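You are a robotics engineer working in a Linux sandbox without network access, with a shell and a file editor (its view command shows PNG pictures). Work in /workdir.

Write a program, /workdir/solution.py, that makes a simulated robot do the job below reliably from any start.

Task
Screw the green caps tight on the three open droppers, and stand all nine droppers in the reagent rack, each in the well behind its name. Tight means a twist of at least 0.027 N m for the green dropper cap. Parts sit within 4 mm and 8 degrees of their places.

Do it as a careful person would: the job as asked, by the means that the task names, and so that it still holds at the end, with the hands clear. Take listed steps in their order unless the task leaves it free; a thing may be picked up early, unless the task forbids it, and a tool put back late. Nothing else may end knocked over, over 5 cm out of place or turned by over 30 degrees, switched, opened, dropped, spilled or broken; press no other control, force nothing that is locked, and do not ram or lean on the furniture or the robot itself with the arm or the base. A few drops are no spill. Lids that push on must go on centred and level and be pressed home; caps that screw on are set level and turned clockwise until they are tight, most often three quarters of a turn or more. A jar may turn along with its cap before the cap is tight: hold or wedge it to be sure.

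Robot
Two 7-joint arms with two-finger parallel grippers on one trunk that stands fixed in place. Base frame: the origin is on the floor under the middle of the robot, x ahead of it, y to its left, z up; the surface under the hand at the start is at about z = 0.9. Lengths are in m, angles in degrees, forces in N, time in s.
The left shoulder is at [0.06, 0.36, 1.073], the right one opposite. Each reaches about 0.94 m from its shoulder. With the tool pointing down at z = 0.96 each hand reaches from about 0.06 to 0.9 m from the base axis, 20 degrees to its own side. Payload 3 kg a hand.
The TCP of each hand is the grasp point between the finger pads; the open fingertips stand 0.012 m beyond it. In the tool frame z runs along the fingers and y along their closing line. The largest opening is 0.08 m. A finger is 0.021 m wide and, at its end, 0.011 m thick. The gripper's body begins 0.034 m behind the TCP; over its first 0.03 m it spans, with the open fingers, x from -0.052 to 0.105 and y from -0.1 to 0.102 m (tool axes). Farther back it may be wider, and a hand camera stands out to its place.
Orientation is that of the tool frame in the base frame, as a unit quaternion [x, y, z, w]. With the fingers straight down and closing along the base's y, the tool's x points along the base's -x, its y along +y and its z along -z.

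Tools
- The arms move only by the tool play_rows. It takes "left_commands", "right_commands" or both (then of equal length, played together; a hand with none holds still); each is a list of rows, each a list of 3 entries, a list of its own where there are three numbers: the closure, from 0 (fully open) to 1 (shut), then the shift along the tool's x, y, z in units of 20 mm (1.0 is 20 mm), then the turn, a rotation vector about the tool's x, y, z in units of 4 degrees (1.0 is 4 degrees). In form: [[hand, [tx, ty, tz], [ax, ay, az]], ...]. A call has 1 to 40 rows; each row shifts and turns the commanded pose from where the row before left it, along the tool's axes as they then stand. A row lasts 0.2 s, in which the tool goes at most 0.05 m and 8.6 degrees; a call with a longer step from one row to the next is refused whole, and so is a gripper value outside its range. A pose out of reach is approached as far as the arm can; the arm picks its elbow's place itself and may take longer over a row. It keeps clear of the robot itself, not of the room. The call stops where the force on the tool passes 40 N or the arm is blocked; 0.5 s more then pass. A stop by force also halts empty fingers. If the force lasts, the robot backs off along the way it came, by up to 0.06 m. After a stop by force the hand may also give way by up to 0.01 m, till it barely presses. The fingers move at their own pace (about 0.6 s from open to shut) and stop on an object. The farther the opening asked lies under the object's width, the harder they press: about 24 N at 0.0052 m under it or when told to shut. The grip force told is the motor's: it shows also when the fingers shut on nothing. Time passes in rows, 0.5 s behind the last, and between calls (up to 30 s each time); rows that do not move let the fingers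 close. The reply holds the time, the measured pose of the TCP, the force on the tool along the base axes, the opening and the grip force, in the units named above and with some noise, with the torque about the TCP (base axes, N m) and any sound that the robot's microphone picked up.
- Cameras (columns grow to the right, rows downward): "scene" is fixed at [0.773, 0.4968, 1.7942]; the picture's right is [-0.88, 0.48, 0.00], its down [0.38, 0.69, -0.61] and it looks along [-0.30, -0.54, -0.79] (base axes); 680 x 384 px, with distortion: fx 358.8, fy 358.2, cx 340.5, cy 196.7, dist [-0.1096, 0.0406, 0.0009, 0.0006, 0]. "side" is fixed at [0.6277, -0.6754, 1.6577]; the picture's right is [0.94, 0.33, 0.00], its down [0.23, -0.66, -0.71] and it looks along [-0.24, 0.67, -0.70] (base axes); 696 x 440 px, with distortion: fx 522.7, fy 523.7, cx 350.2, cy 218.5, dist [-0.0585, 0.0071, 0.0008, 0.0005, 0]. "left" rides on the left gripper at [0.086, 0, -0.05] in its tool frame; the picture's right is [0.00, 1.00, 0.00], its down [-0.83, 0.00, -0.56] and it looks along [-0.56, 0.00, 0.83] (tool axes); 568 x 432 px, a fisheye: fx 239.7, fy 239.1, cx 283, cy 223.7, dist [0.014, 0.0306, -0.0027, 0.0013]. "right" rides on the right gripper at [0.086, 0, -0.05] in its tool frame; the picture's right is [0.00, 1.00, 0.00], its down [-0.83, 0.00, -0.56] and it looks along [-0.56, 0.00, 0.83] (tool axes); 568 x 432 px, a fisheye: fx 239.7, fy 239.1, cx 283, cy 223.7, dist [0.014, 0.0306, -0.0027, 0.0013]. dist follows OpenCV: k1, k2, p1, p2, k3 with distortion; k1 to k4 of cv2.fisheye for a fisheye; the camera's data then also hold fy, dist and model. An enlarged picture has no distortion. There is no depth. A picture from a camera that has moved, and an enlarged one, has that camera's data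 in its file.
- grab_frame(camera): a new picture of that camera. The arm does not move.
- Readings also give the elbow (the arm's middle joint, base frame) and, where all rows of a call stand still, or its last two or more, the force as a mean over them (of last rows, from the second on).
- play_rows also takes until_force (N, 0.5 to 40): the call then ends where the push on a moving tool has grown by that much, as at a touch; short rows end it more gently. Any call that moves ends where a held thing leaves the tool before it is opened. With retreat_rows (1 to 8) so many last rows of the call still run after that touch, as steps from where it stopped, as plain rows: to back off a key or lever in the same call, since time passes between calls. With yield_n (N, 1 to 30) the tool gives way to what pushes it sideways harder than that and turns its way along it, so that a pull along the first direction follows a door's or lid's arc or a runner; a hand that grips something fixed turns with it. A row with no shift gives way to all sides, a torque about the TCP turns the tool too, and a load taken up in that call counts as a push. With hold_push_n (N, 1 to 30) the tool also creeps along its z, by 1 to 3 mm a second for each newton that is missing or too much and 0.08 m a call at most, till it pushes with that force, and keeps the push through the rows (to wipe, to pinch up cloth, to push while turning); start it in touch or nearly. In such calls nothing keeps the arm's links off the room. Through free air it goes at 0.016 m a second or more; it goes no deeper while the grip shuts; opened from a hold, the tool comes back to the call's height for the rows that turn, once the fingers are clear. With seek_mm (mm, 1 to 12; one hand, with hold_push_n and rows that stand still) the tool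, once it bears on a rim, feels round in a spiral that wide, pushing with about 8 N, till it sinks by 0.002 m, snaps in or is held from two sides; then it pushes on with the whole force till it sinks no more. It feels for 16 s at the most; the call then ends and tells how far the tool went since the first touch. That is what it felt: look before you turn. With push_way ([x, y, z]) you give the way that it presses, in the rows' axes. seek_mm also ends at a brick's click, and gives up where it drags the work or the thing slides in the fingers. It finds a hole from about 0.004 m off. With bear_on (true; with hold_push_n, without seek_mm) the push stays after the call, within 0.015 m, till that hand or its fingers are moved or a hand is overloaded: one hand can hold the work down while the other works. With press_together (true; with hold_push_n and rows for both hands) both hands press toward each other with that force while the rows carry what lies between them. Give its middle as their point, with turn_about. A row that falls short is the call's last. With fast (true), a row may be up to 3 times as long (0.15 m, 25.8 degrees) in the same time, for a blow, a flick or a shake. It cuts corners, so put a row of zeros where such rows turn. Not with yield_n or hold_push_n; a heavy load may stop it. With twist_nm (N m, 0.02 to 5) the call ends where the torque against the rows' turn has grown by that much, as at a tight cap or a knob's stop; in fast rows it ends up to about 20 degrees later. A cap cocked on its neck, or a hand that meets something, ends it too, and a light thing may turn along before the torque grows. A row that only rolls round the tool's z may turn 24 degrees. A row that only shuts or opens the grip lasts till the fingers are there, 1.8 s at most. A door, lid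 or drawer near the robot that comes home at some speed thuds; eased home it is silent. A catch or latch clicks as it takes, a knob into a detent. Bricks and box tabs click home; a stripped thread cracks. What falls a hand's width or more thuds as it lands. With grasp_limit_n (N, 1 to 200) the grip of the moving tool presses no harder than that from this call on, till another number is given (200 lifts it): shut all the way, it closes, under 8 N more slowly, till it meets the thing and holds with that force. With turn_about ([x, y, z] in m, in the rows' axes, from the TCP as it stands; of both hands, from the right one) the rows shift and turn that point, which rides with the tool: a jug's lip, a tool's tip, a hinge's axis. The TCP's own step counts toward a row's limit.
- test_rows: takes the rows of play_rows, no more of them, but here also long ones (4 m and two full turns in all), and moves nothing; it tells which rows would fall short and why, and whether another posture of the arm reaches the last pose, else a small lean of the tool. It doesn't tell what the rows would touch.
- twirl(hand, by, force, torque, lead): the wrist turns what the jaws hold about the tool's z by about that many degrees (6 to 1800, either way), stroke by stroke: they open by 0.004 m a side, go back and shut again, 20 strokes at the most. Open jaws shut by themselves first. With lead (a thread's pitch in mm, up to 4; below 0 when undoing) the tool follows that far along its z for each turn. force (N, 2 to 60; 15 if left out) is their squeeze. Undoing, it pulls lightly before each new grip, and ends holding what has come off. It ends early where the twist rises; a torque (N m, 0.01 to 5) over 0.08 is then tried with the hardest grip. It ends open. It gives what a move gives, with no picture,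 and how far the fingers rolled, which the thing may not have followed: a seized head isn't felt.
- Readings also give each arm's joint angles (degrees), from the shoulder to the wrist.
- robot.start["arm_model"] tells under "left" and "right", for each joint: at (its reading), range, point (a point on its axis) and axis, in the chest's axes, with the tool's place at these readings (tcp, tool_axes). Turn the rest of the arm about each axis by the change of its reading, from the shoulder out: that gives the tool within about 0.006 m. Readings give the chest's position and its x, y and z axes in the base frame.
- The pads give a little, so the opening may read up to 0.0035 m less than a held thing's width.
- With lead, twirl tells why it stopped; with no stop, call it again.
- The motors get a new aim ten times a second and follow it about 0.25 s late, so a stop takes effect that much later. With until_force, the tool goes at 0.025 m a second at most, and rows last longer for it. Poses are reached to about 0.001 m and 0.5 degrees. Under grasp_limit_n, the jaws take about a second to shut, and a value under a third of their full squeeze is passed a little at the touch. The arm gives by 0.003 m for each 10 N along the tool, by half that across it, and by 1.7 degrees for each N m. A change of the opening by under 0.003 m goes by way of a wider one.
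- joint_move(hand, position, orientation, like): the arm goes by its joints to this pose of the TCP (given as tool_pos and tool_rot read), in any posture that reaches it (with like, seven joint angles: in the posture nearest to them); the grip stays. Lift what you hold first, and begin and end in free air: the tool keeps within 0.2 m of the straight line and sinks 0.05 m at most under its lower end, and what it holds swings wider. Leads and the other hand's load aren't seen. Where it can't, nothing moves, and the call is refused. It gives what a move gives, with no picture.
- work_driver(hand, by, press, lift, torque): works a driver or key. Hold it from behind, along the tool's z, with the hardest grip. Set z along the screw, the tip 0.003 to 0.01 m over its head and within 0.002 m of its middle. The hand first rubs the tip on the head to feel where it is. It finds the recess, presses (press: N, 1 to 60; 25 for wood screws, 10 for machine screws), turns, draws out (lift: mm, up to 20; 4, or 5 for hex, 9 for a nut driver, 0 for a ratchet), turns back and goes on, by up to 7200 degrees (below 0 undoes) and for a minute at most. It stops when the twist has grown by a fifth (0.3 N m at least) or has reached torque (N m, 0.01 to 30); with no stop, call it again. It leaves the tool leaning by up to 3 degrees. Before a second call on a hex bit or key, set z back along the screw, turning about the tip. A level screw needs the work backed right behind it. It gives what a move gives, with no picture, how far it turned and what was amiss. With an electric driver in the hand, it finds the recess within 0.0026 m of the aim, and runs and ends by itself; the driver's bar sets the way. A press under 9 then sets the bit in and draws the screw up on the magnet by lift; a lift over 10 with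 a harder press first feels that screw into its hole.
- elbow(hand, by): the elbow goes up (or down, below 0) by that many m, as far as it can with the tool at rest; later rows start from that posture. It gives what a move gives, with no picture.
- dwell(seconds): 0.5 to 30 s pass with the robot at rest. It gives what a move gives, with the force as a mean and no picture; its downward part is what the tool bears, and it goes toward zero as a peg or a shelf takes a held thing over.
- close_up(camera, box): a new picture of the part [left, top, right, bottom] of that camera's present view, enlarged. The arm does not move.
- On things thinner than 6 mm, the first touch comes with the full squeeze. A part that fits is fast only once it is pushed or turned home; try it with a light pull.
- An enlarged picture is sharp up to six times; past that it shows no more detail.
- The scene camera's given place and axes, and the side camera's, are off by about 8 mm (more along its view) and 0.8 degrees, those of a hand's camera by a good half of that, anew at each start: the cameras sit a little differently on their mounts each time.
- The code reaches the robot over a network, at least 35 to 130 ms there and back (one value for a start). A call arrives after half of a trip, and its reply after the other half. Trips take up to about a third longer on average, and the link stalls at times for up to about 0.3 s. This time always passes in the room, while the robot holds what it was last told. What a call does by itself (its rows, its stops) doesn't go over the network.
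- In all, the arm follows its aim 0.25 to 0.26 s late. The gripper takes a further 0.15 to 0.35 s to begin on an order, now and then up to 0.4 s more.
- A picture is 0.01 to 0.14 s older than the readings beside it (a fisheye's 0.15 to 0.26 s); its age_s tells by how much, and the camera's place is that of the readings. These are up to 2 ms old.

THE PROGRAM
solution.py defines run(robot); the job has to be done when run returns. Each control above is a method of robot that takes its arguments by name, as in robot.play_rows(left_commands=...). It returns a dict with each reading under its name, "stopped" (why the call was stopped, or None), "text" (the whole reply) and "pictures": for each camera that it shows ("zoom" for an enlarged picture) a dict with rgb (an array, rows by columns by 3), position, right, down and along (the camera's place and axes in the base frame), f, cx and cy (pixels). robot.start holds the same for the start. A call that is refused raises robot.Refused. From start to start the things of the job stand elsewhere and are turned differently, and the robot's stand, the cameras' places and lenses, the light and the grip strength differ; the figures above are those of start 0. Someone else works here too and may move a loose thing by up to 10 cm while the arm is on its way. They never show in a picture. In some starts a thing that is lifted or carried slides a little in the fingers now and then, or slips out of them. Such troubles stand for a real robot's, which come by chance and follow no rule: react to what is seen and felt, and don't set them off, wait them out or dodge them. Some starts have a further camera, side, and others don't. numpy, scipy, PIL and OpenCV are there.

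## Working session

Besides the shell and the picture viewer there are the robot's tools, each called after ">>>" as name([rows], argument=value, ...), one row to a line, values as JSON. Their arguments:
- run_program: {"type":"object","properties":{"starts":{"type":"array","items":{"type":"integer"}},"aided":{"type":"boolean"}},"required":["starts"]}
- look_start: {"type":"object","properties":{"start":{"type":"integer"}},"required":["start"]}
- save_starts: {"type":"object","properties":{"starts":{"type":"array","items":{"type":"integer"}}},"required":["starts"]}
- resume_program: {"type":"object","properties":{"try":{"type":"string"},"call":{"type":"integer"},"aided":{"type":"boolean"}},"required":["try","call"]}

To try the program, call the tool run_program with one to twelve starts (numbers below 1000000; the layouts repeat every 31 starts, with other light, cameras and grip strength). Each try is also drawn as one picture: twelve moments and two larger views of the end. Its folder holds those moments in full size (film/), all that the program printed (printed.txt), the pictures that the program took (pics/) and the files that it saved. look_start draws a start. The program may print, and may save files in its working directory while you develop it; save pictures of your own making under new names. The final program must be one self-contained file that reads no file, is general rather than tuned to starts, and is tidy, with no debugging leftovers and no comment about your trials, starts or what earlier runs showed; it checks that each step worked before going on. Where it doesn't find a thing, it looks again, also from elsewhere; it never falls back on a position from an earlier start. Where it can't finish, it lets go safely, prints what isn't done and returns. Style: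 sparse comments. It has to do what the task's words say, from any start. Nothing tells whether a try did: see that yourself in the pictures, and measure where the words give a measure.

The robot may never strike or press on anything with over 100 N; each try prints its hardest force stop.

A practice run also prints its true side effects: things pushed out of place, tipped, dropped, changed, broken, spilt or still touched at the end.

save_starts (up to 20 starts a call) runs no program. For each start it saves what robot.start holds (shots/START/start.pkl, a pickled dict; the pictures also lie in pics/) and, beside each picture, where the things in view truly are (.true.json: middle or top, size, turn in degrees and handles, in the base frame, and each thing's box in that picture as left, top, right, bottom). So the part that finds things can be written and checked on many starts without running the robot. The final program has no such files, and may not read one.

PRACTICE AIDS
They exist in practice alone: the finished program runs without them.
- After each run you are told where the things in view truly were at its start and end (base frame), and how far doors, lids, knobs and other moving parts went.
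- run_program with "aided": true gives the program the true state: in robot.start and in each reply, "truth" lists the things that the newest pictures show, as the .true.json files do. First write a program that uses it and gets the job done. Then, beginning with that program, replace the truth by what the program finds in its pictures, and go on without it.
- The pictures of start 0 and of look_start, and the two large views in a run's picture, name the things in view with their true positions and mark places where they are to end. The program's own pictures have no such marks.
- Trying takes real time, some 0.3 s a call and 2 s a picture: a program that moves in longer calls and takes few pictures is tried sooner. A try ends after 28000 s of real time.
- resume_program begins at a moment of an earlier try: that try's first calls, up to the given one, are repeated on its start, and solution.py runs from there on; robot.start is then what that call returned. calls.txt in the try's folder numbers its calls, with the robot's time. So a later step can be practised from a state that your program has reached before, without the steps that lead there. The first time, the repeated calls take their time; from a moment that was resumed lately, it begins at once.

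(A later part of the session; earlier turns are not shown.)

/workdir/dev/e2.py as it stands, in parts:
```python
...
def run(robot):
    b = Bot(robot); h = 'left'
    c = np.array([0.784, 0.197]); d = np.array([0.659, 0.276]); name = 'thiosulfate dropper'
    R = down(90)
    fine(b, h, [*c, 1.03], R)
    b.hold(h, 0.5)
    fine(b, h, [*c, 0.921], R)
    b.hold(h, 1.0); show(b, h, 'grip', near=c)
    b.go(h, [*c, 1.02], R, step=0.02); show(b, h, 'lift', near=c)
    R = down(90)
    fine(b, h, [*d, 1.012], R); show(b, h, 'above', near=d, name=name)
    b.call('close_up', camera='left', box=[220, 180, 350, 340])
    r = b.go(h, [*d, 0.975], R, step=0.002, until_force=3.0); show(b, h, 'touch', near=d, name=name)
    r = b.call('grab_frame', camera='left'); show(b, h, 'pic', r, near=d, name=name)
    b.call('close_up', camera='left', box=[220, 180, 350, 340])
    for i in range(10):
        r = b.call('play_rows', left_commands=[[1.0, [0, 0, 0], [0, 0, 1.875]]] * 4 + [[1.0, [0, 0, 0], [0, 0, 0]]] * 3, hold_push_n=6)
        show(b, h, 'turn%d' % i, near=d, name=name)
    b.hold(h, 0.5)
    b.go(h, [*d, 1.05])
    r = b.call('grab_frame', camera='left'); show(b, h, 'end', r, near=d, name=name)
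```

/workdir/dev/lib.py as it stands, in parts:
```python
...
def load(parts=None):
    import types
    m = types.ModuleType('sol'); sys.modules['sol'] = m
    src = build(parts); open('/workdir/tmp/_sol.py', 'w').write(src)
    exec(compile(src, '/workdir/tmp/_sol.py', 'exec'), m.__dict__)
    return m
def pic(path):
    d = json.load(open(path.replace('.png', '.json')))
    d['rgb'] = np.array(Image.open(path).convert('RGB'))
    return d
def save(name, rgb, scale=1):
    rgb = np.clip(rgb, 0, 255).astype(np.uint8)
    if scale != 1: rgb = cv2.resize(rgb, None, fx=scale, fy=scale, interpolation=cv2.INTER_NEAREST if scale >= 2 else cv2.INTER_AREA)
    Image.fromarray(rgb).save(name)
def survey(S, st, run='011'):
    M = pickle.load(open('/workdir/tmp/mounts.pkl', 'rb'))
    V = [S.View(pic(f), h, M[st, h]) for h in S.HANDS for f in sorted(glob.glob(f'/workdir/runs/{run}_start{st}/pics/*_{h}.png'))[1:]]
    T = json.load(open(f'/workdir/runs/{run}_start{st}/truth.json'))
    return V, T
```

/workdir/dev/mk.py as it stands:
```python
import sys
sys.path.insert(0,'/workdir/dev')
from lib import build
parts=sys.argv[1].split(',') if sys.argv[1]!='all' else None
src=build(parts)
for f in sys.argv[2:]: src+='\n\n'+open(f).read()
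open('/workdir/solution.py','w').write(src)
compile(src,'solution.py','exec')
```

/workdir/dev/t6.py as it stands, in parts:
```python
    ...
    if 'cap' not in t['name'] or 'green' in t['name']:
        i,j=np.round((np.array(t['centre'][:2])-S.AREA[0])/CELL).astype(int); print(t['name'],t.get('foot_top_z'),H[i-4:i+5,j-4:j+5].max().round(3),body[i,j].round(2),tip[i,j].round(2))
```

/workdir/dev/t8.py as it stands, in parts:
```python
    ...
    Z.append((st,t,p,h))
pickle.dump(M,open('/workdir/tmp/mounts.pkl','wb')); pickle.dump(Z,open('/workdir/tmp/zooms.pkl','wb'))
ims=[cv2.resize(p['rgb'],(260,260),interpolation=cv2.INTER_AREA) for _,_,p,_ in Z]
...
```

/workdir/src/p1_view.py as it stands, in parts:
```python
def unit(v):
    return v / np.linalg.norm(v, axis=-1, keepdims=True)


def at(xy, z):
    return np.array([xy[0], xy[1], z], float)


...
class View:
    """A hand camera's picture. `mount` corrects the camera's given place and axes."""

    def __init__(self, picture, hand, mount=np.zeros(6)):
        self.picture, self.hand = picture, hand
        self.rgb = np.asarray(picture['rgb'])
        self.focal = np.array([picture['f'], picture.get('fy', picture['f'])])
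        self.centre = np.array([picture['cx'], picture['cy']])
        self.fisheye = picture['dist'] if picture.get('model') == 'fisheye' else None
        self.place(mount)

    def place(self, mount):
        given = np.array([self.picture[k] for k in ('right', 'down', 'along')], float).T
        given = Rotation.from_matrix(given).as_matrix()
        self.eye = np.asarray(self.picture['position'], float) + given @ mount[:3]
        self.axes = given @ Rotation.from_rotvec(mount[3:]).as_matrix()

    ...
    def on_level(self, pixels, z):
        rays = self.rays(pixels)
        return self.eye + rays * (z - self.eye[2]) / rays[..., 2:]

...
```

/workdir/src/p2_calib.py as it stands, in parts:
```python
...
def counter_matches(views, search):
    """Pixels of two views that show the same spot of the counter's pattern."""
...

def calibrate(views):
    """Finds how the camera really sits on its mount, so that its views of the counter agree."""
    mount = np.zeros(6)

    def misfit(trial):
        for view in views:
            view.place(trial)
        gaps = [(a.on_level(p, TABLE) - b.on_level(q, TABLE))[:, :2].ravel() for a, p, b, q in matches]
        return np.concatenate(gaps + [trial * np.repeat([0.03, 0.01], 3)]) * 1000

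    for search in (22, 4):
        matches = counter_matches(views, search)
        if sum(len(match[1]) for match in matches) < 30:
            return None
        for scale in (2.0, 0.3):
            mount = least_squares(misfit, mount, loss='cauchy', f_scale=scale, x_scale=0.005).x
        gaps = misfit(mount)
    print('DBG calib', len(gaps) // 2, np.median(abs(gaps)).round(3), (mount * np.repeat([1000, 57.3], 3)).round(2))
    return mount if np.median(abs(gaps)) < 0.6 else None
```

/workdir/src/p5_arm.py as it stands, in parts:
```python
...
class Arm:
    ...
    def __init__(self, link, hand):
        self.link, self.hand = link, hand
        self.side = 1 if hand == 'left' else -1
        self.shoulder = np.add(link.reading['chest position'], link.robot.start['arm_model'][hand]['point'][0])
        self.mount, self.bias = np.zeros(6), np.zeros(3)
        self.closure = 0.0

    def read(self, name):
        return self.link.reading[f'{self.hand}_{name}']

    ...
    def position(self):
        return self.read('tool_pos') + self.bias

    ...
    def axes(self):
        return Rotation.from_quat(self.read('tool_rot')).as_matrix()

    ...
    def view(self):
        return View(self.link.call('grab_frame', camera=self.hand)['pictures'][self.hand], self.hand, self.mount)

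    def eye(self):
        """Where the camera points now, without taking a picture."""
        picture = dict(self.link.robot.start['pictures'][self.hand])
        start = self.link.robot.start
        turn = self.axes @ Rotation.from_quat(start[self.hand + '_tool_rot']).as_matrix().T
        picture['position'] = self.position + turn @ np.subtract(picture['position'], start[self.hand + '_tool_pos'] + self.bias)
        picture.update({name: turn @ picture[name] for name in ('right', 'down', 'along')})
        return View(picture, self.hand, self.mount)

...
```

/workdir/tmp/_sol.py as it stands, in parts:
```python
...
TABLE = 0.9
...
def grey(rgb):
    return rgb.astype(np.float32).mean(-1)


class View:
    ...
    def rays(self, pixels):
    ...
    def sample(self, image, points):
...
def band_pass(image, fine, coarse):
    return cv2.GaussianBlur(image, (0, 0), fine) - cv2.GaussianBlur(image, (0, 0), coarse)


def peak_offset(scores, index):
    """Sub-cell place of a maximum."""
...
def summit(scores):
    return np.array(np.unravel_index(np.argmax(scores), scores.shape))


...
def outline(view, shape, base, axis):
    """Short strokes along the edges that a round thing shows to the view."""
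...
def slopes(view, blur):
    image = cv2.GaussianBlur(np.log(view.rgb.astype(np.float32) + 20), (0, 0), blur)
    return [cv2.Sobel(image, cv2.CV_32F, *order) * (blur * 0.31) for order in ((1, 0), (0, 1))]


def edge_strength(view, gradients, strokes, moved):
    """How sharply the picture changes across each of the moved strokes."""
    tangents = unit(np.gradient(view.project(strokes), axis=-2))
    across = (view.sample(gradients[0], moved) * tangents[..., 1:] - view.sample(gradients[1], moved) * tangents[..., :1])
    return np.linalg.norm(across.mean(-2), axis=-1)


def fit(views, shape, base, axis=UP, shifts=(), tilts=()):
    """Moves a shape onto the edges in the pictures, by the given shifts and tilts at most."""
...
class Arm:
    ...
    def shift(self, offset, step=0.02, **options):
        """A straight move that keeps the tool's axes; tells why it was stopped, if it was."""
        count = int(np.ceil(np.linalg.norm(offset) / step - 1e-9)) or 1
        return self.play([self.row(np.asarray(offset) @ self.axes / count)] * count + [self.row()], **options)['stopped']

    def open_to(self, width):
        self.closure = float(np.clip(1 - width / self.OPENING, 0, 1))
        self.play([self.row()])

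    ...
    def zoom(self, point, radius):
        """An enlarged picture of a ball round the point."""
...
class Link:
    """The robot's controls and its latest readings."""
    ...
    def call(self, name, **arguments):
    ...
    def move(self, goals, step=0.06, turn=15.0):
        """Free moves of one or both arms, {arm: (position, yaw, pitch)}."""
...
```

View /workdir/tmp/a.png

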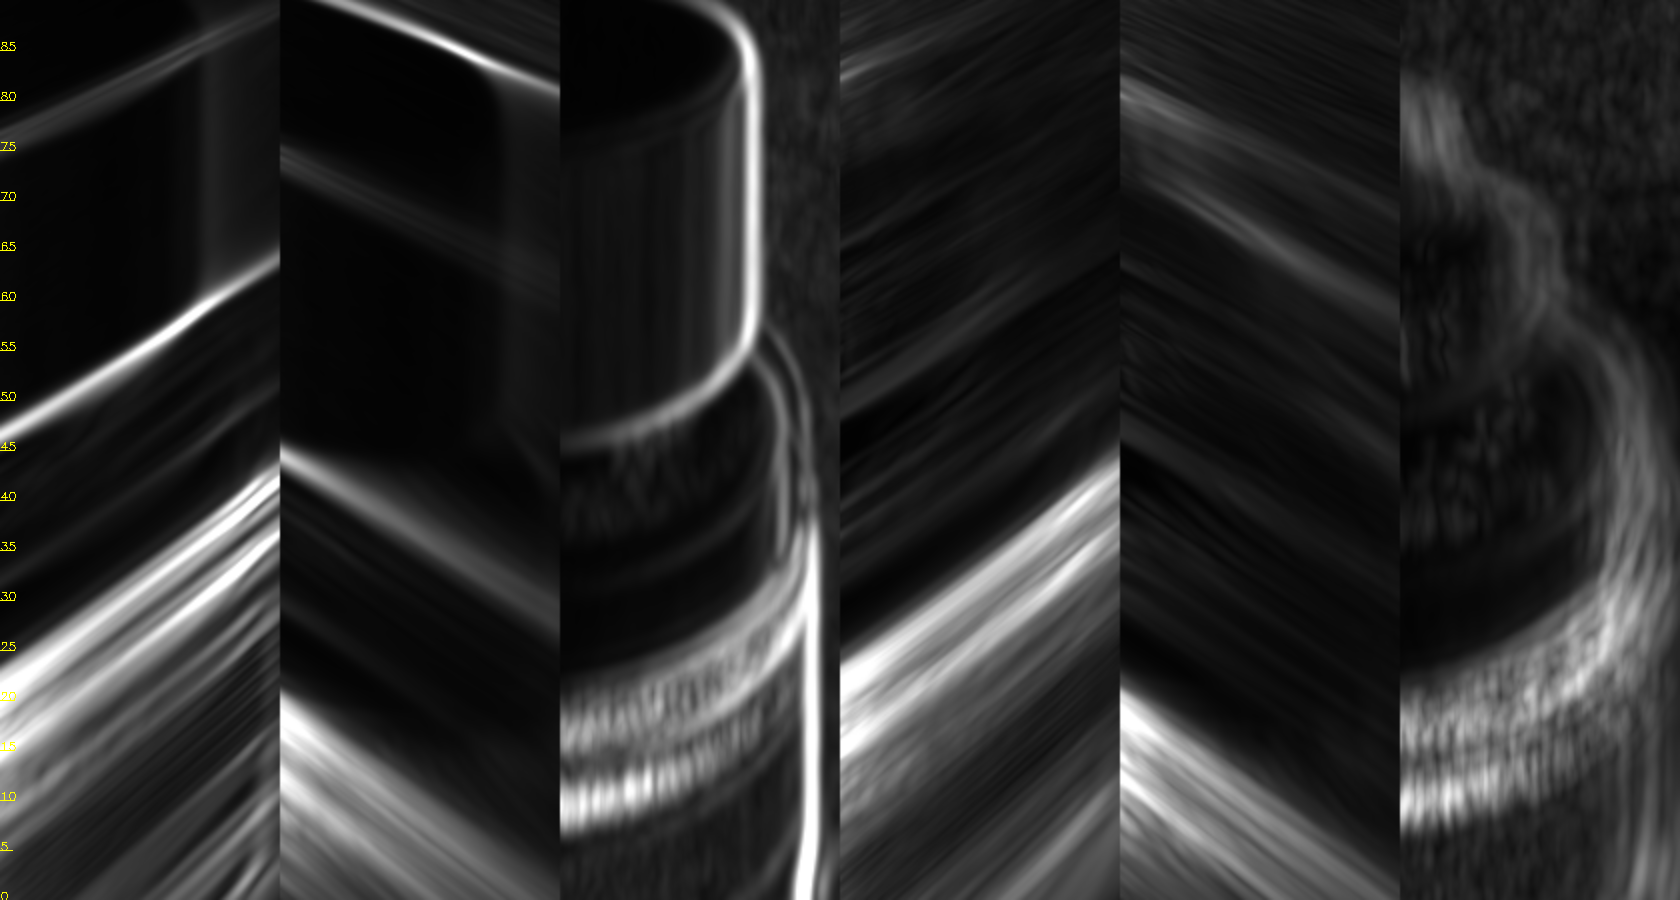

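```bash
cd /workdir; python3 - <<'EOF'
s=open('src/p1_view.py').read()
s=s.replace('''    """A hand camera's picture. `mount` corrects the camera's given place and axes."""

    def __init__(self, picture, hand, mount=np.zeros(6)):
        self.picture, self.hand = picture, hand
''','''    """A hand camera's picture. `mount` corrects its given pose: own shift, own turn, base-frame offset."""

    def __init__(self, picture, mount=np.zeros(9)):
        self.picture = picture
''')
s=s.replace('''np.asarray(self.picture['position'], float) + given @ mount[:3]
        self.axes = given @ Rotation.from_rotvec(mount[3:]).as_matrix()''','''self.picture['position'] + given @ mount[:3] - mount[6:]
        self.axes = given @ Rotation.from_rotvec(mount[3:6]).as_matrix()''')
open('src/p1_view.py','w').write(s)
s=open('src/p2_calib.py').read()
a=s.index('def calibrate')
s=s[:a]+'''def calibrate(views, tools):
    """Finds how the camera really sits, so that its views of the counter agree. `tools` are the tool's poses."""
    terms = np.vstack([np.hstack([np.eye(3)[:, :2], axes]) for _, axes in tools])
    offsets = np.concatenate([view.picture['position'] - tool[0] for view, tool in zip(views, tools)])
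    offset = at(np.linalg.lstsq(terms, offsets, rcond=None)[0], 0)
    mount = np.zeros(6)

    def misfit(trial):
        for view in views:
            view.place(np.r_[trial, offset])
        gaps = [(a.on_level(p, TABLE) - b.on_level(q, TABLE))[:, :2].ravel() for a, p, b, q in matches]
        return np.concatenate(gaps + [trial * np.repeat([0.03, 0.01], 3)]) * 1000

    for search in (24, 4):
        matches = counter_matches(views, search)
        if sum(len(match[1]) for match in matches) < 30:
            return None
        for scale in (2.0, 0.3):
            mount = least_squares(misfit, mount, loss='cauchy', f_scale=scale, x_scale=0.005).x
        gaps = misfit(mount)
    print('DBG calib', len(gaps) // 2, np.median(abs(gaps)).round(3), (mount * np.repeat([1000, 57.3], 3)).round(2))
    return np.r_[mount, offset] if np.median(abs(gaps)) < 0.6 else None
'''
open('src/p2_calib.py','w').write(s)
s=open('src/p5_arm.py').read()
s=s.replace("self.mount, self.bias = np.zeros(6), np.zeros(3)","self.mount = np.zeros(9)")
s=s.replace("return self.read('tool_pos') + self.bias","return np.array(self.read('tool_pos'), float)")
s=s.replace("start[self.hand + '_tool_pos'] + self.bias)","start[self.hand + '_tool_pos'])")
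s=s.replace("self.hand, self.mount)","self.mount)")
open('src/p5_arm.py','w').write(s)
s=open('dev/lib.py').read()
s=s[:s.index('def survey')]+'''def survey(S, st):
    run = '011' if st in (1, 3, 12, 15) else '012'
    M = pickle.load(open('/workdir/tmp/mounts.pkl', 'rb'))
    V = [S.View(pic(f), M[st, h]) for h in S.HANDS for f in sorted(glob.glob(f'/workdir/runs/{run}_start{st}/pics/*_{h}.png'))[1:]]
    T = json.load(open(f'/workdir/runs/{run}_start{st}/truth.json'))
    return V, T
SETS = (0, 1, 3, 5, 9, 12, 15, 18, 22, 27)
'''
open('dev/lib.py','w').write(s)
EOF
cat > dev/t3.py <<'EOF'
from lib import *
import re
S = load(['p0','p1','p2'])
M=pickle.load(open('/workdir/tmp/mounts.pkl','rb'))
Rc=np.array([[0,1,0],[-0.8272,0,-0.5619],[-0.5619,0,0.8272]]).T
for st in SETS:
  run = '011' if st in (1, 3, 12, 15) else '012'
  for h in S.HANDS:
    P=[pic(f) for f in sorted(glob.glob(f'/workdir/runs/{run}_start{st}/pics/*_{h}.png'))[1:]]
    if run=='011':
        L=open(f'/workdir/runs/011_start{st}/printed.txt').read().split('\n')
        ps=[json.loads(re.search(r' p (\[.*?\])',l).group(1)) for l in L if l.startswith(h)]
    else: ps=[l[1] for l in json.load(open(f'/workdir/runs/012_start{st}/log.json')) if l[0]==h]
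    tools=[(np.array(p),S.View(d).axes@Rc.T) for p,d in zip(ps,P)]
    terms = np.vstack([np.hstack([np.eye(3)[:, :2], axes]) for _, axes in tools])
    offsets = np.concatenate([d['position'] - tool[0] for d, tool in zip(P, tools)])
    M[st,h]=np.r_[M[st,h][:6],S.at(np.linalg.lstsq(terms, offsets, rcond=None)[0], 0)]
pickle.dump(M,open('/workdir/tmp/mounts.pkl','wb'))
EOF
cat > dev/t9.py <<'EOF'
from lib import *
S = load(['p0','p1','p2','p3','p5'])
M=pickle.load(open('/workdir/tmp/mounts.pkl','rb')); Z=pickle.load(open('/workdir/tmp/zooms.pkl','rb'))
CAP=[('side',.0106,.060,.0106,.082),('near',.0106,.0578),('far',.0103,.0843)]
LAB=[('side',.0136,.008,.0136,.036),('near',.0136,.0412),('near',.0136,.0355),('side',.012,.040,.012,.048)]
exec(sys.argv[1] if len(sys.argv)>1 else '')
XY=[(0.004,0,0),(0,0.004,0)]
rs=np.arange(0.001,0.015,0.0001); hs=np.arange(0,0.09,0.0002)
acc={'c':[], 'o':[]}; E={'c':[], 'o':[],'l':[]}
for st,t,p,h in Z:
    v=S.View(p,M[st,h]); c=S.at(t['centre'],0.9)
    op=t['name'].split()[0] in('thiosulfate','acid','alkalinity')
    if op: c[2]=(t['foot_top_z'][0]-0.9)*0.8+0.9
    b,a,s=S.fit([v],LAB if op else CAP,c,shifts=XY)
    f=S.unit((v.eye-c)[:2]); e=(b-c)[:2]*1000
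    E['o' if op else 'c'].append([e@f,e@[-f[1],f[0]]])
    if not op:
        e=(S.fit([v],LAB,c,shifts=XY)[0]-b)[:2]*1000; E['l'].append([e@f,e@[-f[1],f[0]]])
    c=b
    g=S.slopes(v,1.2); out=[]
    for kind in('near','far','side'):
        base=S.outline(v,[(kind,0.01,0.04)] if kind!='side' else [('side',.01,.039,.01,.041)],c,S.UP)
        rad=(base-c)*[1,1,0]/0.01; dz=(base-c-[0,0,0.04])*[0,0,1]
        moved=c+rs[None,:,None,None,None]*rad+hs[:,None,None,None,None]*S.UP+dz
        out.append(S.edge_strength(v,g,base,moved).mean(-1))
    acc['o' if op else 'c'].append(np.hstack(out))
for k in E: print(k,np.mean(E[k],0).round(2),np.std(E[k],0).round(2), np.round(E[k],1).T.tolist())
im=np.hstack([np.mean(acc[k],0) for k in 'co'])
from scipy.signal import find_peaks
for nm,col,r in (('c near',0,.0106),('c far',1,.0103),('c near',0,.0136),('o near',3,.0136),('o near',3,.008),('o far',4,.008),('o far',4,.002),('o near',3,.012)):
    pr=im[:,col*len(rs)+int(round((r-.001)/.0001))]; i,_=find_peaks(pr,prominence=0.03); print(nm,r,[(round(hs[k]*1000,1).item(),pr[k].round(2).item()) for k in i])
for nm,col in (('c',2),('o',5)):
  for hh in (.01,.02,.03,.045,.06,.064,.07,.075,.078,.08):
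    pr=im[int(hh/.0002),col*len(rs):(col+1)*len(rs)]; i,_=find_peaks(pr,prominence=0.04); print(nm,'side',hh,[(round(rs[k]*1000,1).item(),pr[k].round(2).item()) for k in i if hh>.04 or rs[k]>.011])
im=cv2.resize(np.clip(im*600,0,255)[::-1],None,fx=2,fy=2).astype(np.uint8); im=cv2.cvtColor(im,cv2.COLOR_GRAY2RGB)
for mm in range(0,90,5): cv2.putText(im,str(mm),(0,int(900-mm*10)),0,0.4,(255,255,0)); cv2.line(im,(0,900-mm*10),(12,900-mm*10),(255,255,0))
save('/workdir/tmp/a.png',im)
EOF
cd dev; python3 t3.py; python3 t9.py
```

```text
c [-1.1 -0.7] [0.37 0.34] [[-0.8, -0.6, -1.5, -1.7, -1.1, -0.9, -0.7, -0.9, -0.9, -1.6, -0.7, -1.9, -1.2, -1.5, -1.0, -1.3, -1.1, -1.2, -0.8, -0.7, -1.4, -0.8], [-0.3, -1.3, -0.6, -1.1, -0.6, -1.1, -0.4, -0.5, -0.1, -0.4, -1.0, -1.1, -1.0, -0.7, -0.7, -0.2, -0.9, -1.1, -0.4, -0.6, -0.3, -0.9]]
o [ 0.17 -0.71] [0.23 0.26] [[0.2, 0.3, 0.3, 0.2, -0.4, -0.1, 0.4, 0.2, 0.2, 0.5, 0.1, 0.1], [-1.1, -0.7, -0.9, -1.1, -0.7, -0.4, -0.8, -0.7, -0.6, -0.1, -0.8, -0.7]]
l [1.25 0.02] [0.08 0.1 ] [[1.2, 1.2, 1.3, 1.2, 1.2, 1.4, 1.3, 1.3, 1.4, 1.2, 1.2, 1.3, 1.1, 1.3, 1.2, 1.4, 1.4, 1.3, 1.2, 1.2, 1.2, 1.2], [0.0, 0.1, -0.1, 0.1, -0.1, 0.4, -0.1, 0.0, -0.0, -0.1, 0.0, 0.0, 0.1, -0.0, 0.1, 0.1, -0.1, -0.0, 0.0, 0.1, -0.1, 0.0]]
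c near 0.0106 [(1.0, 0.19), (3.6, 0.12), (9.0, 0.11), (20.2, 0.15), (23.0, 0.16), (28.8, 0.48), (30.4, 0.24), (34.4, 0.46), (44.4, 0.07), (57.8, 0.62), (84.0, 0.12), (85.2, 0.11)]
c far 0.0103 [(3.4, 0.2), (32.4, 0.12), (65.8, 0.04), (84.2, 0.53)]
c near 0.0136 [(2.0, 0.27), (7.2, 0.28), (14.8, 0.18), (17.8, 0.07), (19.6, 0.08), (21.4, 0.08), (23.2, 0.07), (25.4, 0.23), (28.2, 0.2), (31.6, 0.25), (33.8, 0.78), (37.4, 0.31), (39.0, 0.81), (40.6, 0.47), (49.0, 0.07), (61.8, 0.29), (88.0, 0.07)]
o near 0.0136 [(2.2, 0.2), (9.6, 0.44), (15.0, 0.1), (17.0, 0.19), (19.0, 0.07), (20.0, 0.07), (20.8, 0.07), (21.8, 0.1), (22.8, 0.08), (23.6, 0.09), (24.4, 0.07), (25.4, 0.08), (26.2, 0.08), (27.4, 0.22), (30.4, 0.26), (33.6, 0.3), (35.8, 0.88), (39.2, 0.35), (41.0, 0.9), (42.4, 0.54), (50.8, 0.08), (65.4, 0.05)]
o near 0.008 [(4.4, 0.12), (20.8, 0.17), (26.6, 0.42), (28.2, 0.25), (32.4, 0.44), (42.4, 0.05), (50.4, 0.06), (58.6, 0.17), (60.8, 0.13), (64.0, 0.05), (67.0, 0.05)]
o far 0.008 [(3.2, 0.23), (8.4, 0.25), (40.0, 0.05), (66.8, 0.28), (75.2, 0.08)]
o far 0.002 [(5.8, 0.2), (12.0, 0.48), (18.2, 0.49), (29.4, 0.05), (37.4, 0.07), (46.8, 0.11), (52.4, 0.04), (60.2, 0.05), (63.6, 0.07), (79.0, 0.15), (80.8, 0.5), (83.6, 0.08)]
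o near 0.012 [(6.2, 0.36), (8.4, 0.14), (13.8, 0.15), (18.8, 0.08), (20.8, 0.08), (22.6, 0.09), (24.6, 0.21), (27.4, 0.23), (32.8, 0.71), (34.4, 0.34), (38.2, 0.62), (39.8, 0.46), (48.2, 0.14), (63.6, 0.06)]
c side 0.01 [(13.6, 0.55)]
c side 0.02 [(13.6, 0.52)]
c side 0.03 [(12.1, 0.32), (13.6, 0.49)]
c side 0.045 [(4.0, 0.1), (12.1, 0.19), (13.3, 0.17)]
c side 0.06 [(10.6, 0.41)]
c side 0.064 [(10.7, 0.4)]
c side 0.07 [(10.7, 0.42)]
c side 0.075 [(10.7, 0.4)]
c side 0.078 [(10.7, 0.41)]
c side 0.08 [(10.7, 0.41)]
o side 0.01 [(13.4, 0.32)]
o side 0.02 [(11.8, 0.18), (13.4, 0.26)]
o side 0.03 [(11.2, 0.41), (12.8, 0.55)]
o side 0.045 [(11.7, 0.22), (13.1, 0.38)]
o side 0.06 [(7.9, 0.35), (10.2, 0.09)]
o side 0.064 [(7.9, 0.33)]
o side 0.07 [(3.9, 0.12), (7.3, 0.24)]
o side 0.075 [(3.1, 0.38)]
o side 0.078 [(2.6, 0.47)]
o side 0.08 [(2.3, 0.46), (5.6, 0.07)]
```

View /workdir/tmp/a.png

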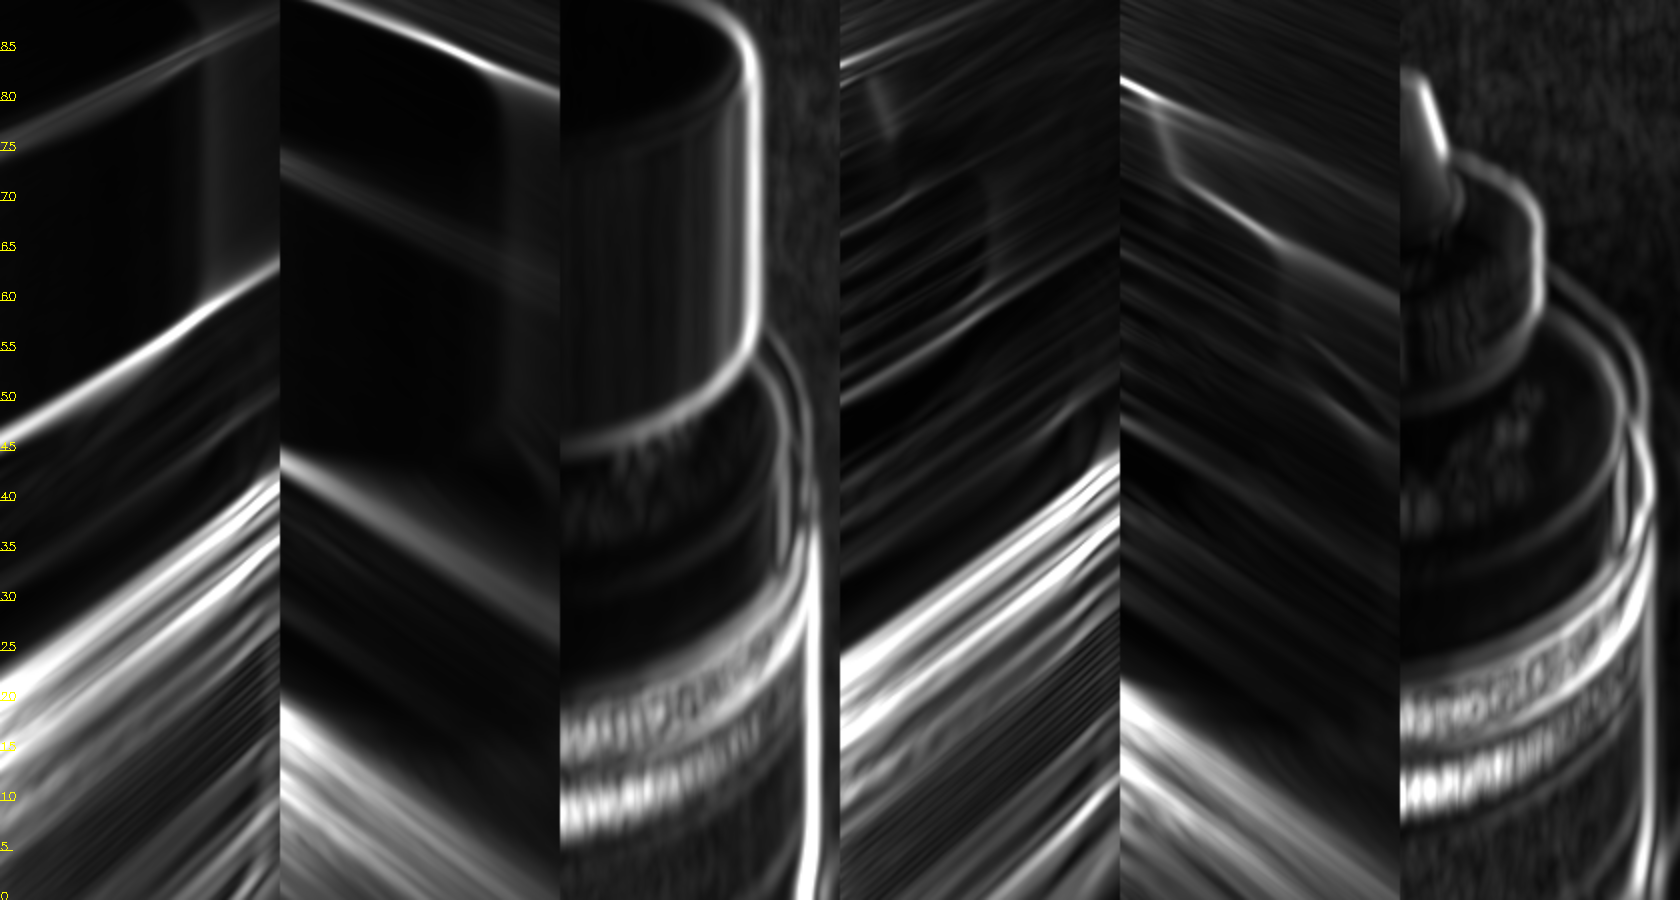

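```bash
cd /workdir; cat > dev/t10.py <<'EOF'
from lib import *
S = load(['p0','p1','p2','p3','p5'])
from scipy.optimize import least_squares
M=pickle.load(open('/workdir/tmp/mounts.pkl','rb'))
MM={}
for st in (0,5,9,18,22,27):
  V,T=survey(S,st)
  for h,VV in zip(S.HANDS,(V[:9],V[9:])):
    m=S.counter_matches(VV,4); MM[st,h]=(VV,m)
    c0=VV[0].centre.copy(); f0=VV[0].focal.copy()
    def mis(x,free):
        for v in VV: v.place(np.r_[x[:6],M[st,h][6:]]); v.centre=c0+x[6:8]*100*free[0]; v.focal=f0*(1+x[8]*free[1])
        return np.concatenate([(a.on_level(p,.9)-b.on_level(q,.9))[:,:2].ravel() for a,p,b,q in m]+[x*0.001])*1000
    out=[]
    for free in ((0,0),(1,0),(1,1)):
        r=least_squares(mis,np.r_[M[st,h][:6],0,0,0],args=(free,),loss='cauchy',f_scale=0.3,x_scale=0.005)
        out.append((round(r.cost,1),(r.x*[1e3,1e3,1e3,57,57,57,100,100,100]).round(2).tolist()))
    print(st,h,out[0]);print('     ',out[1]);print('     ',out[2])
EOF
cd dev; python3 t10.py; python3 - <<'EOF'
import pickle
Z=pickle.load(open('/workdir/tmp/zooms.pkl','rb'))
print({k:v for k,v in Z[0][2].items() if k!='rgb'})
EOF
grep -n "close_up" ../runs/012_start0/calls.txt | head -2; ls ../runs/012_start0/pics | tail -5
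```

```text
0 left (np.float64(35.6), [-0.5, 0.36, 8.41, 0.12, -0.31, -0.86, 0.0, 0.0, 0.0])
      (np.float64(34.2), [0.01, 0.63, 8.41, 0.06, -0.08, -0.84, 1.29, 0.44, 0.0])
      (np.float64(33.1), [0.05, 0.99, 6.91, 0.01, -0.05, -0.84, 1.42, 0.86, 0.41])
0 right (np.float64(30.5), [6.24, 2.18, 0.19, 0.18, -0.3, -0.22, 0.0, 0.0, 0.0])
      (np.float64(30.5), [6.31, 2.25, 0.19, 0.17, -0.27, -0.22, 0.18, 0.1, 0.0])
      (np.float64(30.2), [6.26, 2.5, -0.6, 0.12, -0.27, -0.22, 0.12, 0.43, 0.21])
5 left (np.float64(33.0), [0.63, -4.27, -7.84, -0.32, -0.31, -0.04, 0.0, 0.0, 0.0])
      (np.float64(32.2), [1.13, -3.98, -7.84, -0.38, -0.11, -0.02, 1.17, 0.4, 0.0])
      (np.float64(31.7), [1.21, -3.63, -9.23, -0.42, -0.09, -0.02, 1.32, 0.81, 0.37])
5 right (np.float64(33.3), [1.46, 1.08, 4.37, 0.01, 0.41, 0.02, 0.0, 0.0, 0.0])
      (np.float64(32.4), [1.87, 1.16, 4.37, 0.0, 0.61, 0.05, 1.09, 0.07, 0.0])
      (np.float64(31.1), [1.82, 1.69, 2.67, -0.08, 0.61, 0.05, 1.08, 0.75, 0.46])
9 left (np.float64(53.4), [-6.04, 3.79, 6.92, -0.08, -0.04, -0.02, 0.0, 0.0, 0.0])
      (np.float64(53.4), [-6.1, 3.81, 6.92, -0.09, -0.06, -0.02, -0.15, 0.03, 0.0])
      (np.float64(51.7), [-5.88, 4.35, 4.62, -0.18, -0.01, -0.02, 0.23, 0.74, 0.63])
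9 right (np.float64(35.8), [2.53, 1.54, -11.09, 0.09, 0.48, 0.53, 0.0, 0.0, 0.0])
      (np.float64(35.3), [2.7, 1.96, -11.09, 0.01, 0.56, 0.54, 0.43, 0.59, 0.0])
      (np.float64(34.0), [2.51, 2.53, -12.8, -0.08, 0.53, 0.54, 0.22, 1.34, 0.45])
18 left (np.float64(64.3), [-1.59, 2.5, 8.95, -0.29, 0.24, -0.19, 0.0, 0.0, 0.0])
      (np.float64(64.2), [-1.64, 2.29, 8.96, -0.24, 0.22, -0.2, -0.13, -0.36, 0.0])
      (np.float64(64.0), [-1.66, 2.53, 8.18, -0.27, 0.22, -0.2, -0.14, -0.05, 0.21])
18 right (np.float64(46.8), [2.6, 2.04, 7.53, -0.03, 0.04, -0.35, 0.0, 0.0, 0.0])
      (np.float64(46.8), [2.68, 2.05, 7.53, -0.04, 0.08, -0.34, 0.21, 0.01, 0.0])
      (np.float64(46.3), [2.64, 2.41, 6.44, -0.1, 0.08, -0.34, 0.17, 0.5, 0.3])
22 left (np.float64(52.4), [6.25, -0.1, 2.86, -0.06, 0.37, -0.24, 0.0, 0.0, 0.0])
      (np.float64(51.9), [6.63, 0.29, 2.86, -0.13, 0.52, -0.22, 0.87, 0.53, 0.0])
      (np.float64(51.1), [6.65, 0.74, 1.2, -0.2, 0.55, -0.22, 1.01, 1.07, 0.45])
22 right (np.float64(36.0), [-2.67, -5.04, 2.9, -0.05, 0.34, -0.22, 0.0, 0.0, 0.0])
      (np.float64(36.0), [-2.62, -5.04, 2.9, -0.05, 0.36, -0.22, 0.13, 0.01, 0.0])
      (np.float64(35.8), [-2.65, -4.89, 2.37, -0.08, 0.36, -0.22, 0.09, 0.22, 0.14])
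27 left (np.float64(44.6), [-1.19, 1.12, -9.07, 0.07, 0.42, -0.45, 0.0, 0.0, 0.0])
      (np.float64(44.6), [-1.16, 1.08, -9.07, 0.08, 0.44, -0.45, 0.1, -0.07, 0.0])
      (np.float64(44.0), [-1.11, 1.46, -10.32, 0.04, 0.46, -0.45, 0.25, 0.35, 0.33])
27 right (np.float64(49.9), [1.37, -2.34, 1.16, 0.18, 0.19, 0.0, 0.0, 0.0, 0.0])
      (np.float64(49.2), [1.83, -2.15, 1.17, 0.15, 0.38, 0.02, 1.08, 0.25, 0.0])
      (np.float64(45.7), [1.76, -1.37, -1.5, -0.0, 0.39, 0.02, 1.1, 1.35, 0.72])
{'position': array([0.5583, 0.2867, 1.0702]), 'right': array([ 1.084e-01,  9.941e-01, -4.000e-04]), 'down': array([ 0.8208, -0.0892,  0.5642]), 'along': array([ 0.5607, -0.0615, -0.8257]), 'f': 863.7, 'cx': 283.8, 'cy': 217.2, 'age_s': 0.203}
32:32 34.5 s close_up
36:36 40.5 s close_up
061_zoom.png
066_zoom.json
066_zoom.png
071_zoom.json
071_zoom.png
```

```bash
cd /workdir; cat > dev/t11.py <<'EOF'
from lib import *
S = load(['p0','p1','p2','p3','p5'])
d='/workdir/runs/003_start0/pics/'
for a,b in (('002_right','003_zoom'),('005_right','006_zoom'),('005_right','007_zoom'),('005_right','008_zoom'),('011_left','012_zoom'),('011_left','013_zoom'),('011_left','014_zoom')):
    F=S.View(pic(d+a+'.png')); Zm=S.View(pic(d+b+'.png'))
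    px=np.stack(np.meshgrid(np.arange(568),np.arange(568)),-1)
    P=Zm.eye+Zm.rays(px)
    k=Zm.focal[0]/240
    A=S.band_pass(S.grey(F.sample(F.rgb.astype(np.float32),P)),max(1,k*0.3),k*3); B=S.band_pass(S.grey(Zm.rgb),max(1,k*0.6),k*3)
    out=[]
    for i,j in ((150,150),(150,400),(284,284),(400,150),(400,400)):
        sc=cv2.matchTemplate(A[i-100:i+100,j-100:j+100],B[i-80:i+80,j-80:j+80],cv2.TM_CCOEFF_NORMED)
        out.append(((S.peak_offset(sc,S.summit(sc))-20)[::-1]/k).round(2).tolist())
    print(a,b,round(Zm.focal[0]),Zm.centre,np.round(Zm.eye-F.eye,4),np.round(Zm.axes[:,2]-F.axes[:,2],4),out)
EOF
cd dev; python3 t11.py
```

```text
002_right 003_zoom 132 [283.8 283.8] [0.0002 0.0001 0.    ] [-0.0002  0.     -0.0002] [[-0.27, -0.73], [0.29, -0.91], [-0.11, -0.54], [-0.28, -0.1], [0.14, 0.02]]
005_right 006_zoom 1310 [693.6  34.9] [-0.0001 -0.0002 -0.0003] [0.0006 0.0002 0.0004] [[0.2, 0.15], [0.42, 0.08], [0.39, 0.46], [-0.21, 0.2], [0.31, 0.26]]
005_right 007_zoom 1423 [277.7  -1.6] [-0.0002 -0.0003 -0.0001] [0.0016 0.0003 0.0011] [[0.88, 0.51], [1.36, 0.29], [1.31, 0.69], [1.1, 0.55], [1.06, 0.51]]
005_right 008_zoom 799 [-229.5  220.6] [-0.0004 -0.0002  0.0001] [0.0025 0.0001 0.0017] [[1.57, -0.09], [1.74, -0.11], [1.76, -0.03], [1.21, -0.18], [2.07, 0.06]]
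011_left 012_zoom 1218 [-20.7  65.2] [-0.0004  0.     -0.0002] [-0.0003  0.0003 -0.0002] [[-0.83, 1.05], [-0.44, 1.33], [-0.63, 1.35], [-0.75, 1.19], [-0.46, 1.28]]
011_left 013_zoom 1220 [598.3  99.2] [-0.0005 -0.0002 -0.0001] [0.0001 0.0001 0.0001] [[-1.64, 3.94], [-0.8, 1.03], [-0.69, 1.13], [-1.02, 0.95], [-0.72, 0.88]]
011_left 014_zoom 2091 [1239.4 -342.4] [-0.0004 -0.0002 -0.0002] [0.0001 0.0001 0.0001] [[-0.71, 0.53], [-1.17, 0.56], [-0.71, 0.84], [0.02, -0.7], [-0.75, 0.17]]
```

```bash
cd /workdir; cat > dev/e7.py <<'EOF'
import json, pickle, time
POSES = [(0.44, 0.08, 0, 0, 0.44, 0.36, 0, 0), (0.46, 0.38, 10, 0, 0.44, 0.08, 0, 0),
         (0.64, 0.42, 30, 0, 0.62, 0.08, 70, 10), (0.62, 0.08, 70, 0, 0.62, 0.38, 60, 0),
         (0.68, 0.08, -10, 0, 0.68, 0.36, -10, 0), (0.68, 0.36, -90, 0, 0.68, 0.08, -90, 0),
         (0.76, 0.32, -170, -10, 0.74, 0.06, -170, -15), (0.74, 0.06, -170, -15, 0.76, 0.32, -170, -10),
         (0.54, 0.18, -140, 0, 0.54, 0.28, -140, 0)]
def near(r, name, c):
    L = [t for t in r['truth'] if t['name'] == name]
    t = min(L, key=lambda t: np.linalg.norm(np.array(t['centre'][:2]) - c[:2])) if L else None
    return t and (t['centre'], t['tilt'], t['yaw'], t['foot_top_z'])
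def run(robot):
    t0 = time.time()
    L = Link(robot); left, right = L.arms
    truth = {}; views = {a: [] for a in L.arms}; tools = {a: [] for a in L.arms}
    for lx, ly, lyaw, lp, rx, ry, ryaw, rp in POSES:
        L.move({left: (np.array([lx, ly, 1.17]), lyaw, lp), right: (np.array([rx, -ry, 1.17]), -ryaw, rp)})
        for a in L.arms:
            r = L.call('grab_frame', camera=a.hand)
            views[a].append(View(r['pictures'][a.hand])); tools[a].append((a.position, a.axes))
            for t in r.get('truth', []): truth[(t['name'], tuple(t['centre']))] = t
    T = list(truth.values()); json.dump(T, open('truth.json', 'w'))
    for a in L.arms: a.mount = calibrate(views[a], tools[a])
    L.move({left: (np.array([0.42, 0.45, 1.2]), 0, 0), right: (np.array([0.42, -0.45, 1.2]), 0, 0)})
    D = [t for t in T if t['name'].endswith('dropper')]
    op = [t for t in D if t['name'].split()[0] == 'thiosulfate'][0]
    cl = min([t for t in D if t['name'].startswith('dpd')], key=lambda t: t['centre'][0])
    shots = []
    def keep(tag, a, t, v): shots.append((tag, a.hand, t, v.picture, a.mount, a.position, a.axes)); pickle.dump(shots, open('shots.pkl', 'wb'))
    for k, (yaw, z) in enumerate(((90, 1.005), (0, 1.005), (-90, 1.005), (-170, 1.005), (-130, 1.05), (-45, 1.05), (45, 1.05))):
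        g = {left: (at(op['centre'], z), yaw, 0), right: (at(cl['centre'], z), -yaw, 0)}
        if k == 0: L.move({a: (at(p, 1.1), y, 0) for a, (p, y, _) in g.items()})
        L.move(g)
        if k in (1, 2):
            for a, t in ((left, op), (right, cl)): keep('early', a, t, a.zoom(at(t['centre'], 0.942), 0.05))
        L.call('dwell', seconds=1.5)
        for a, t in ((left, op), (right, cl)):
            keep('orbit', a, t, a.zoom(at(t['centre'], 0.942), 0.05))
            if k < 2: keep('fish', a, t, a.view())
    c = np.array(cl['centre']); a = right
    a.open_to(0.04); L.move({a: (at(c, 1.0), 0, 0)}); a.shift(at(c, 0.977) - a.position); a.open_to(0)
    print('grip', a.width, a.position, near(L.reading, cl['name'], c))
    a.shift([0, 0, 0.11]); L.call('dwell', seconds=1)
    keep('held', a, cl, a.zoom(a.position - [0, 0, 0.03], 0.05)); print('held', a.position, near(L.reading, cl['name'], c))
    L.move({left: (at(left.position, 1.15), left.yaw, 0)})
    L.move({right: (np.array([0.42, -0.12, 1.1]), 0, 0), left: (np.array([0.42, 0.30, 1.15]), -90, 0)}, step=0.04)
    L.move({left: (np.array([0.42, 0.20, 1.16]), -90, 50)})
    for yaw in (0, 90):
        L.move({right: (np.array([0.42, -0.12, 1.1]), yaw, 0)}); L.call('dwell', seconds=1)
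        keep('shape', left, (right.position, right.axes), left.zoom(right.position + [0, 0, 0.05], 0.14))
    L.move({left: (np.array([0.42, 0.40, 1.2]), 0, 0), right: (np.array([0.42, -0.12, 1.1]), 0, 0)})
    rack = [t for t in T if 'rack' in t['name']]
    print('rack', rack, 'held', a.position, near(L.reading, cl['name'], a.position))
    c = np.array(op['centre']); a = left
    a.open_to(0.04); L.move({a: (at(c, 1.05), 0, 0)}); L.move({a: (at(c, 1.0), 0, 0)}); a.shift(at(c, 0.971) - a.position); a.open_to(0)
    print('grip', a.width, a.position, near(L.reading, op['name'], c))
    a.shift([0, 0, 0.11]); L.call('dwell', seconds=1)
    keep('held', a, op, a.zoom(a.position - [0, 0, 0.03], 0.05)); print('held', a.position, near(L.reading, op['name'], c))
    L.move({a: (np.array([0.42, 0.25, 1.08]), 0, 0)}, step=0.04); print('held', a.position, near(L.reading, op['name'], c))
    a.open_to(0.08); print(L.reading['text'][-300:].split('\n')[-2:]); L.call('dwell', seconds=10); a.view(); print('dropped', near(L.reading, op['name'], c))
    print('real', time.time() - t0, L.reading['time_s'], len(shots))
EOF
python3 dev/mk.py p0,p1,p2,p5 dev/e7.py
```

```text
(no output)
```

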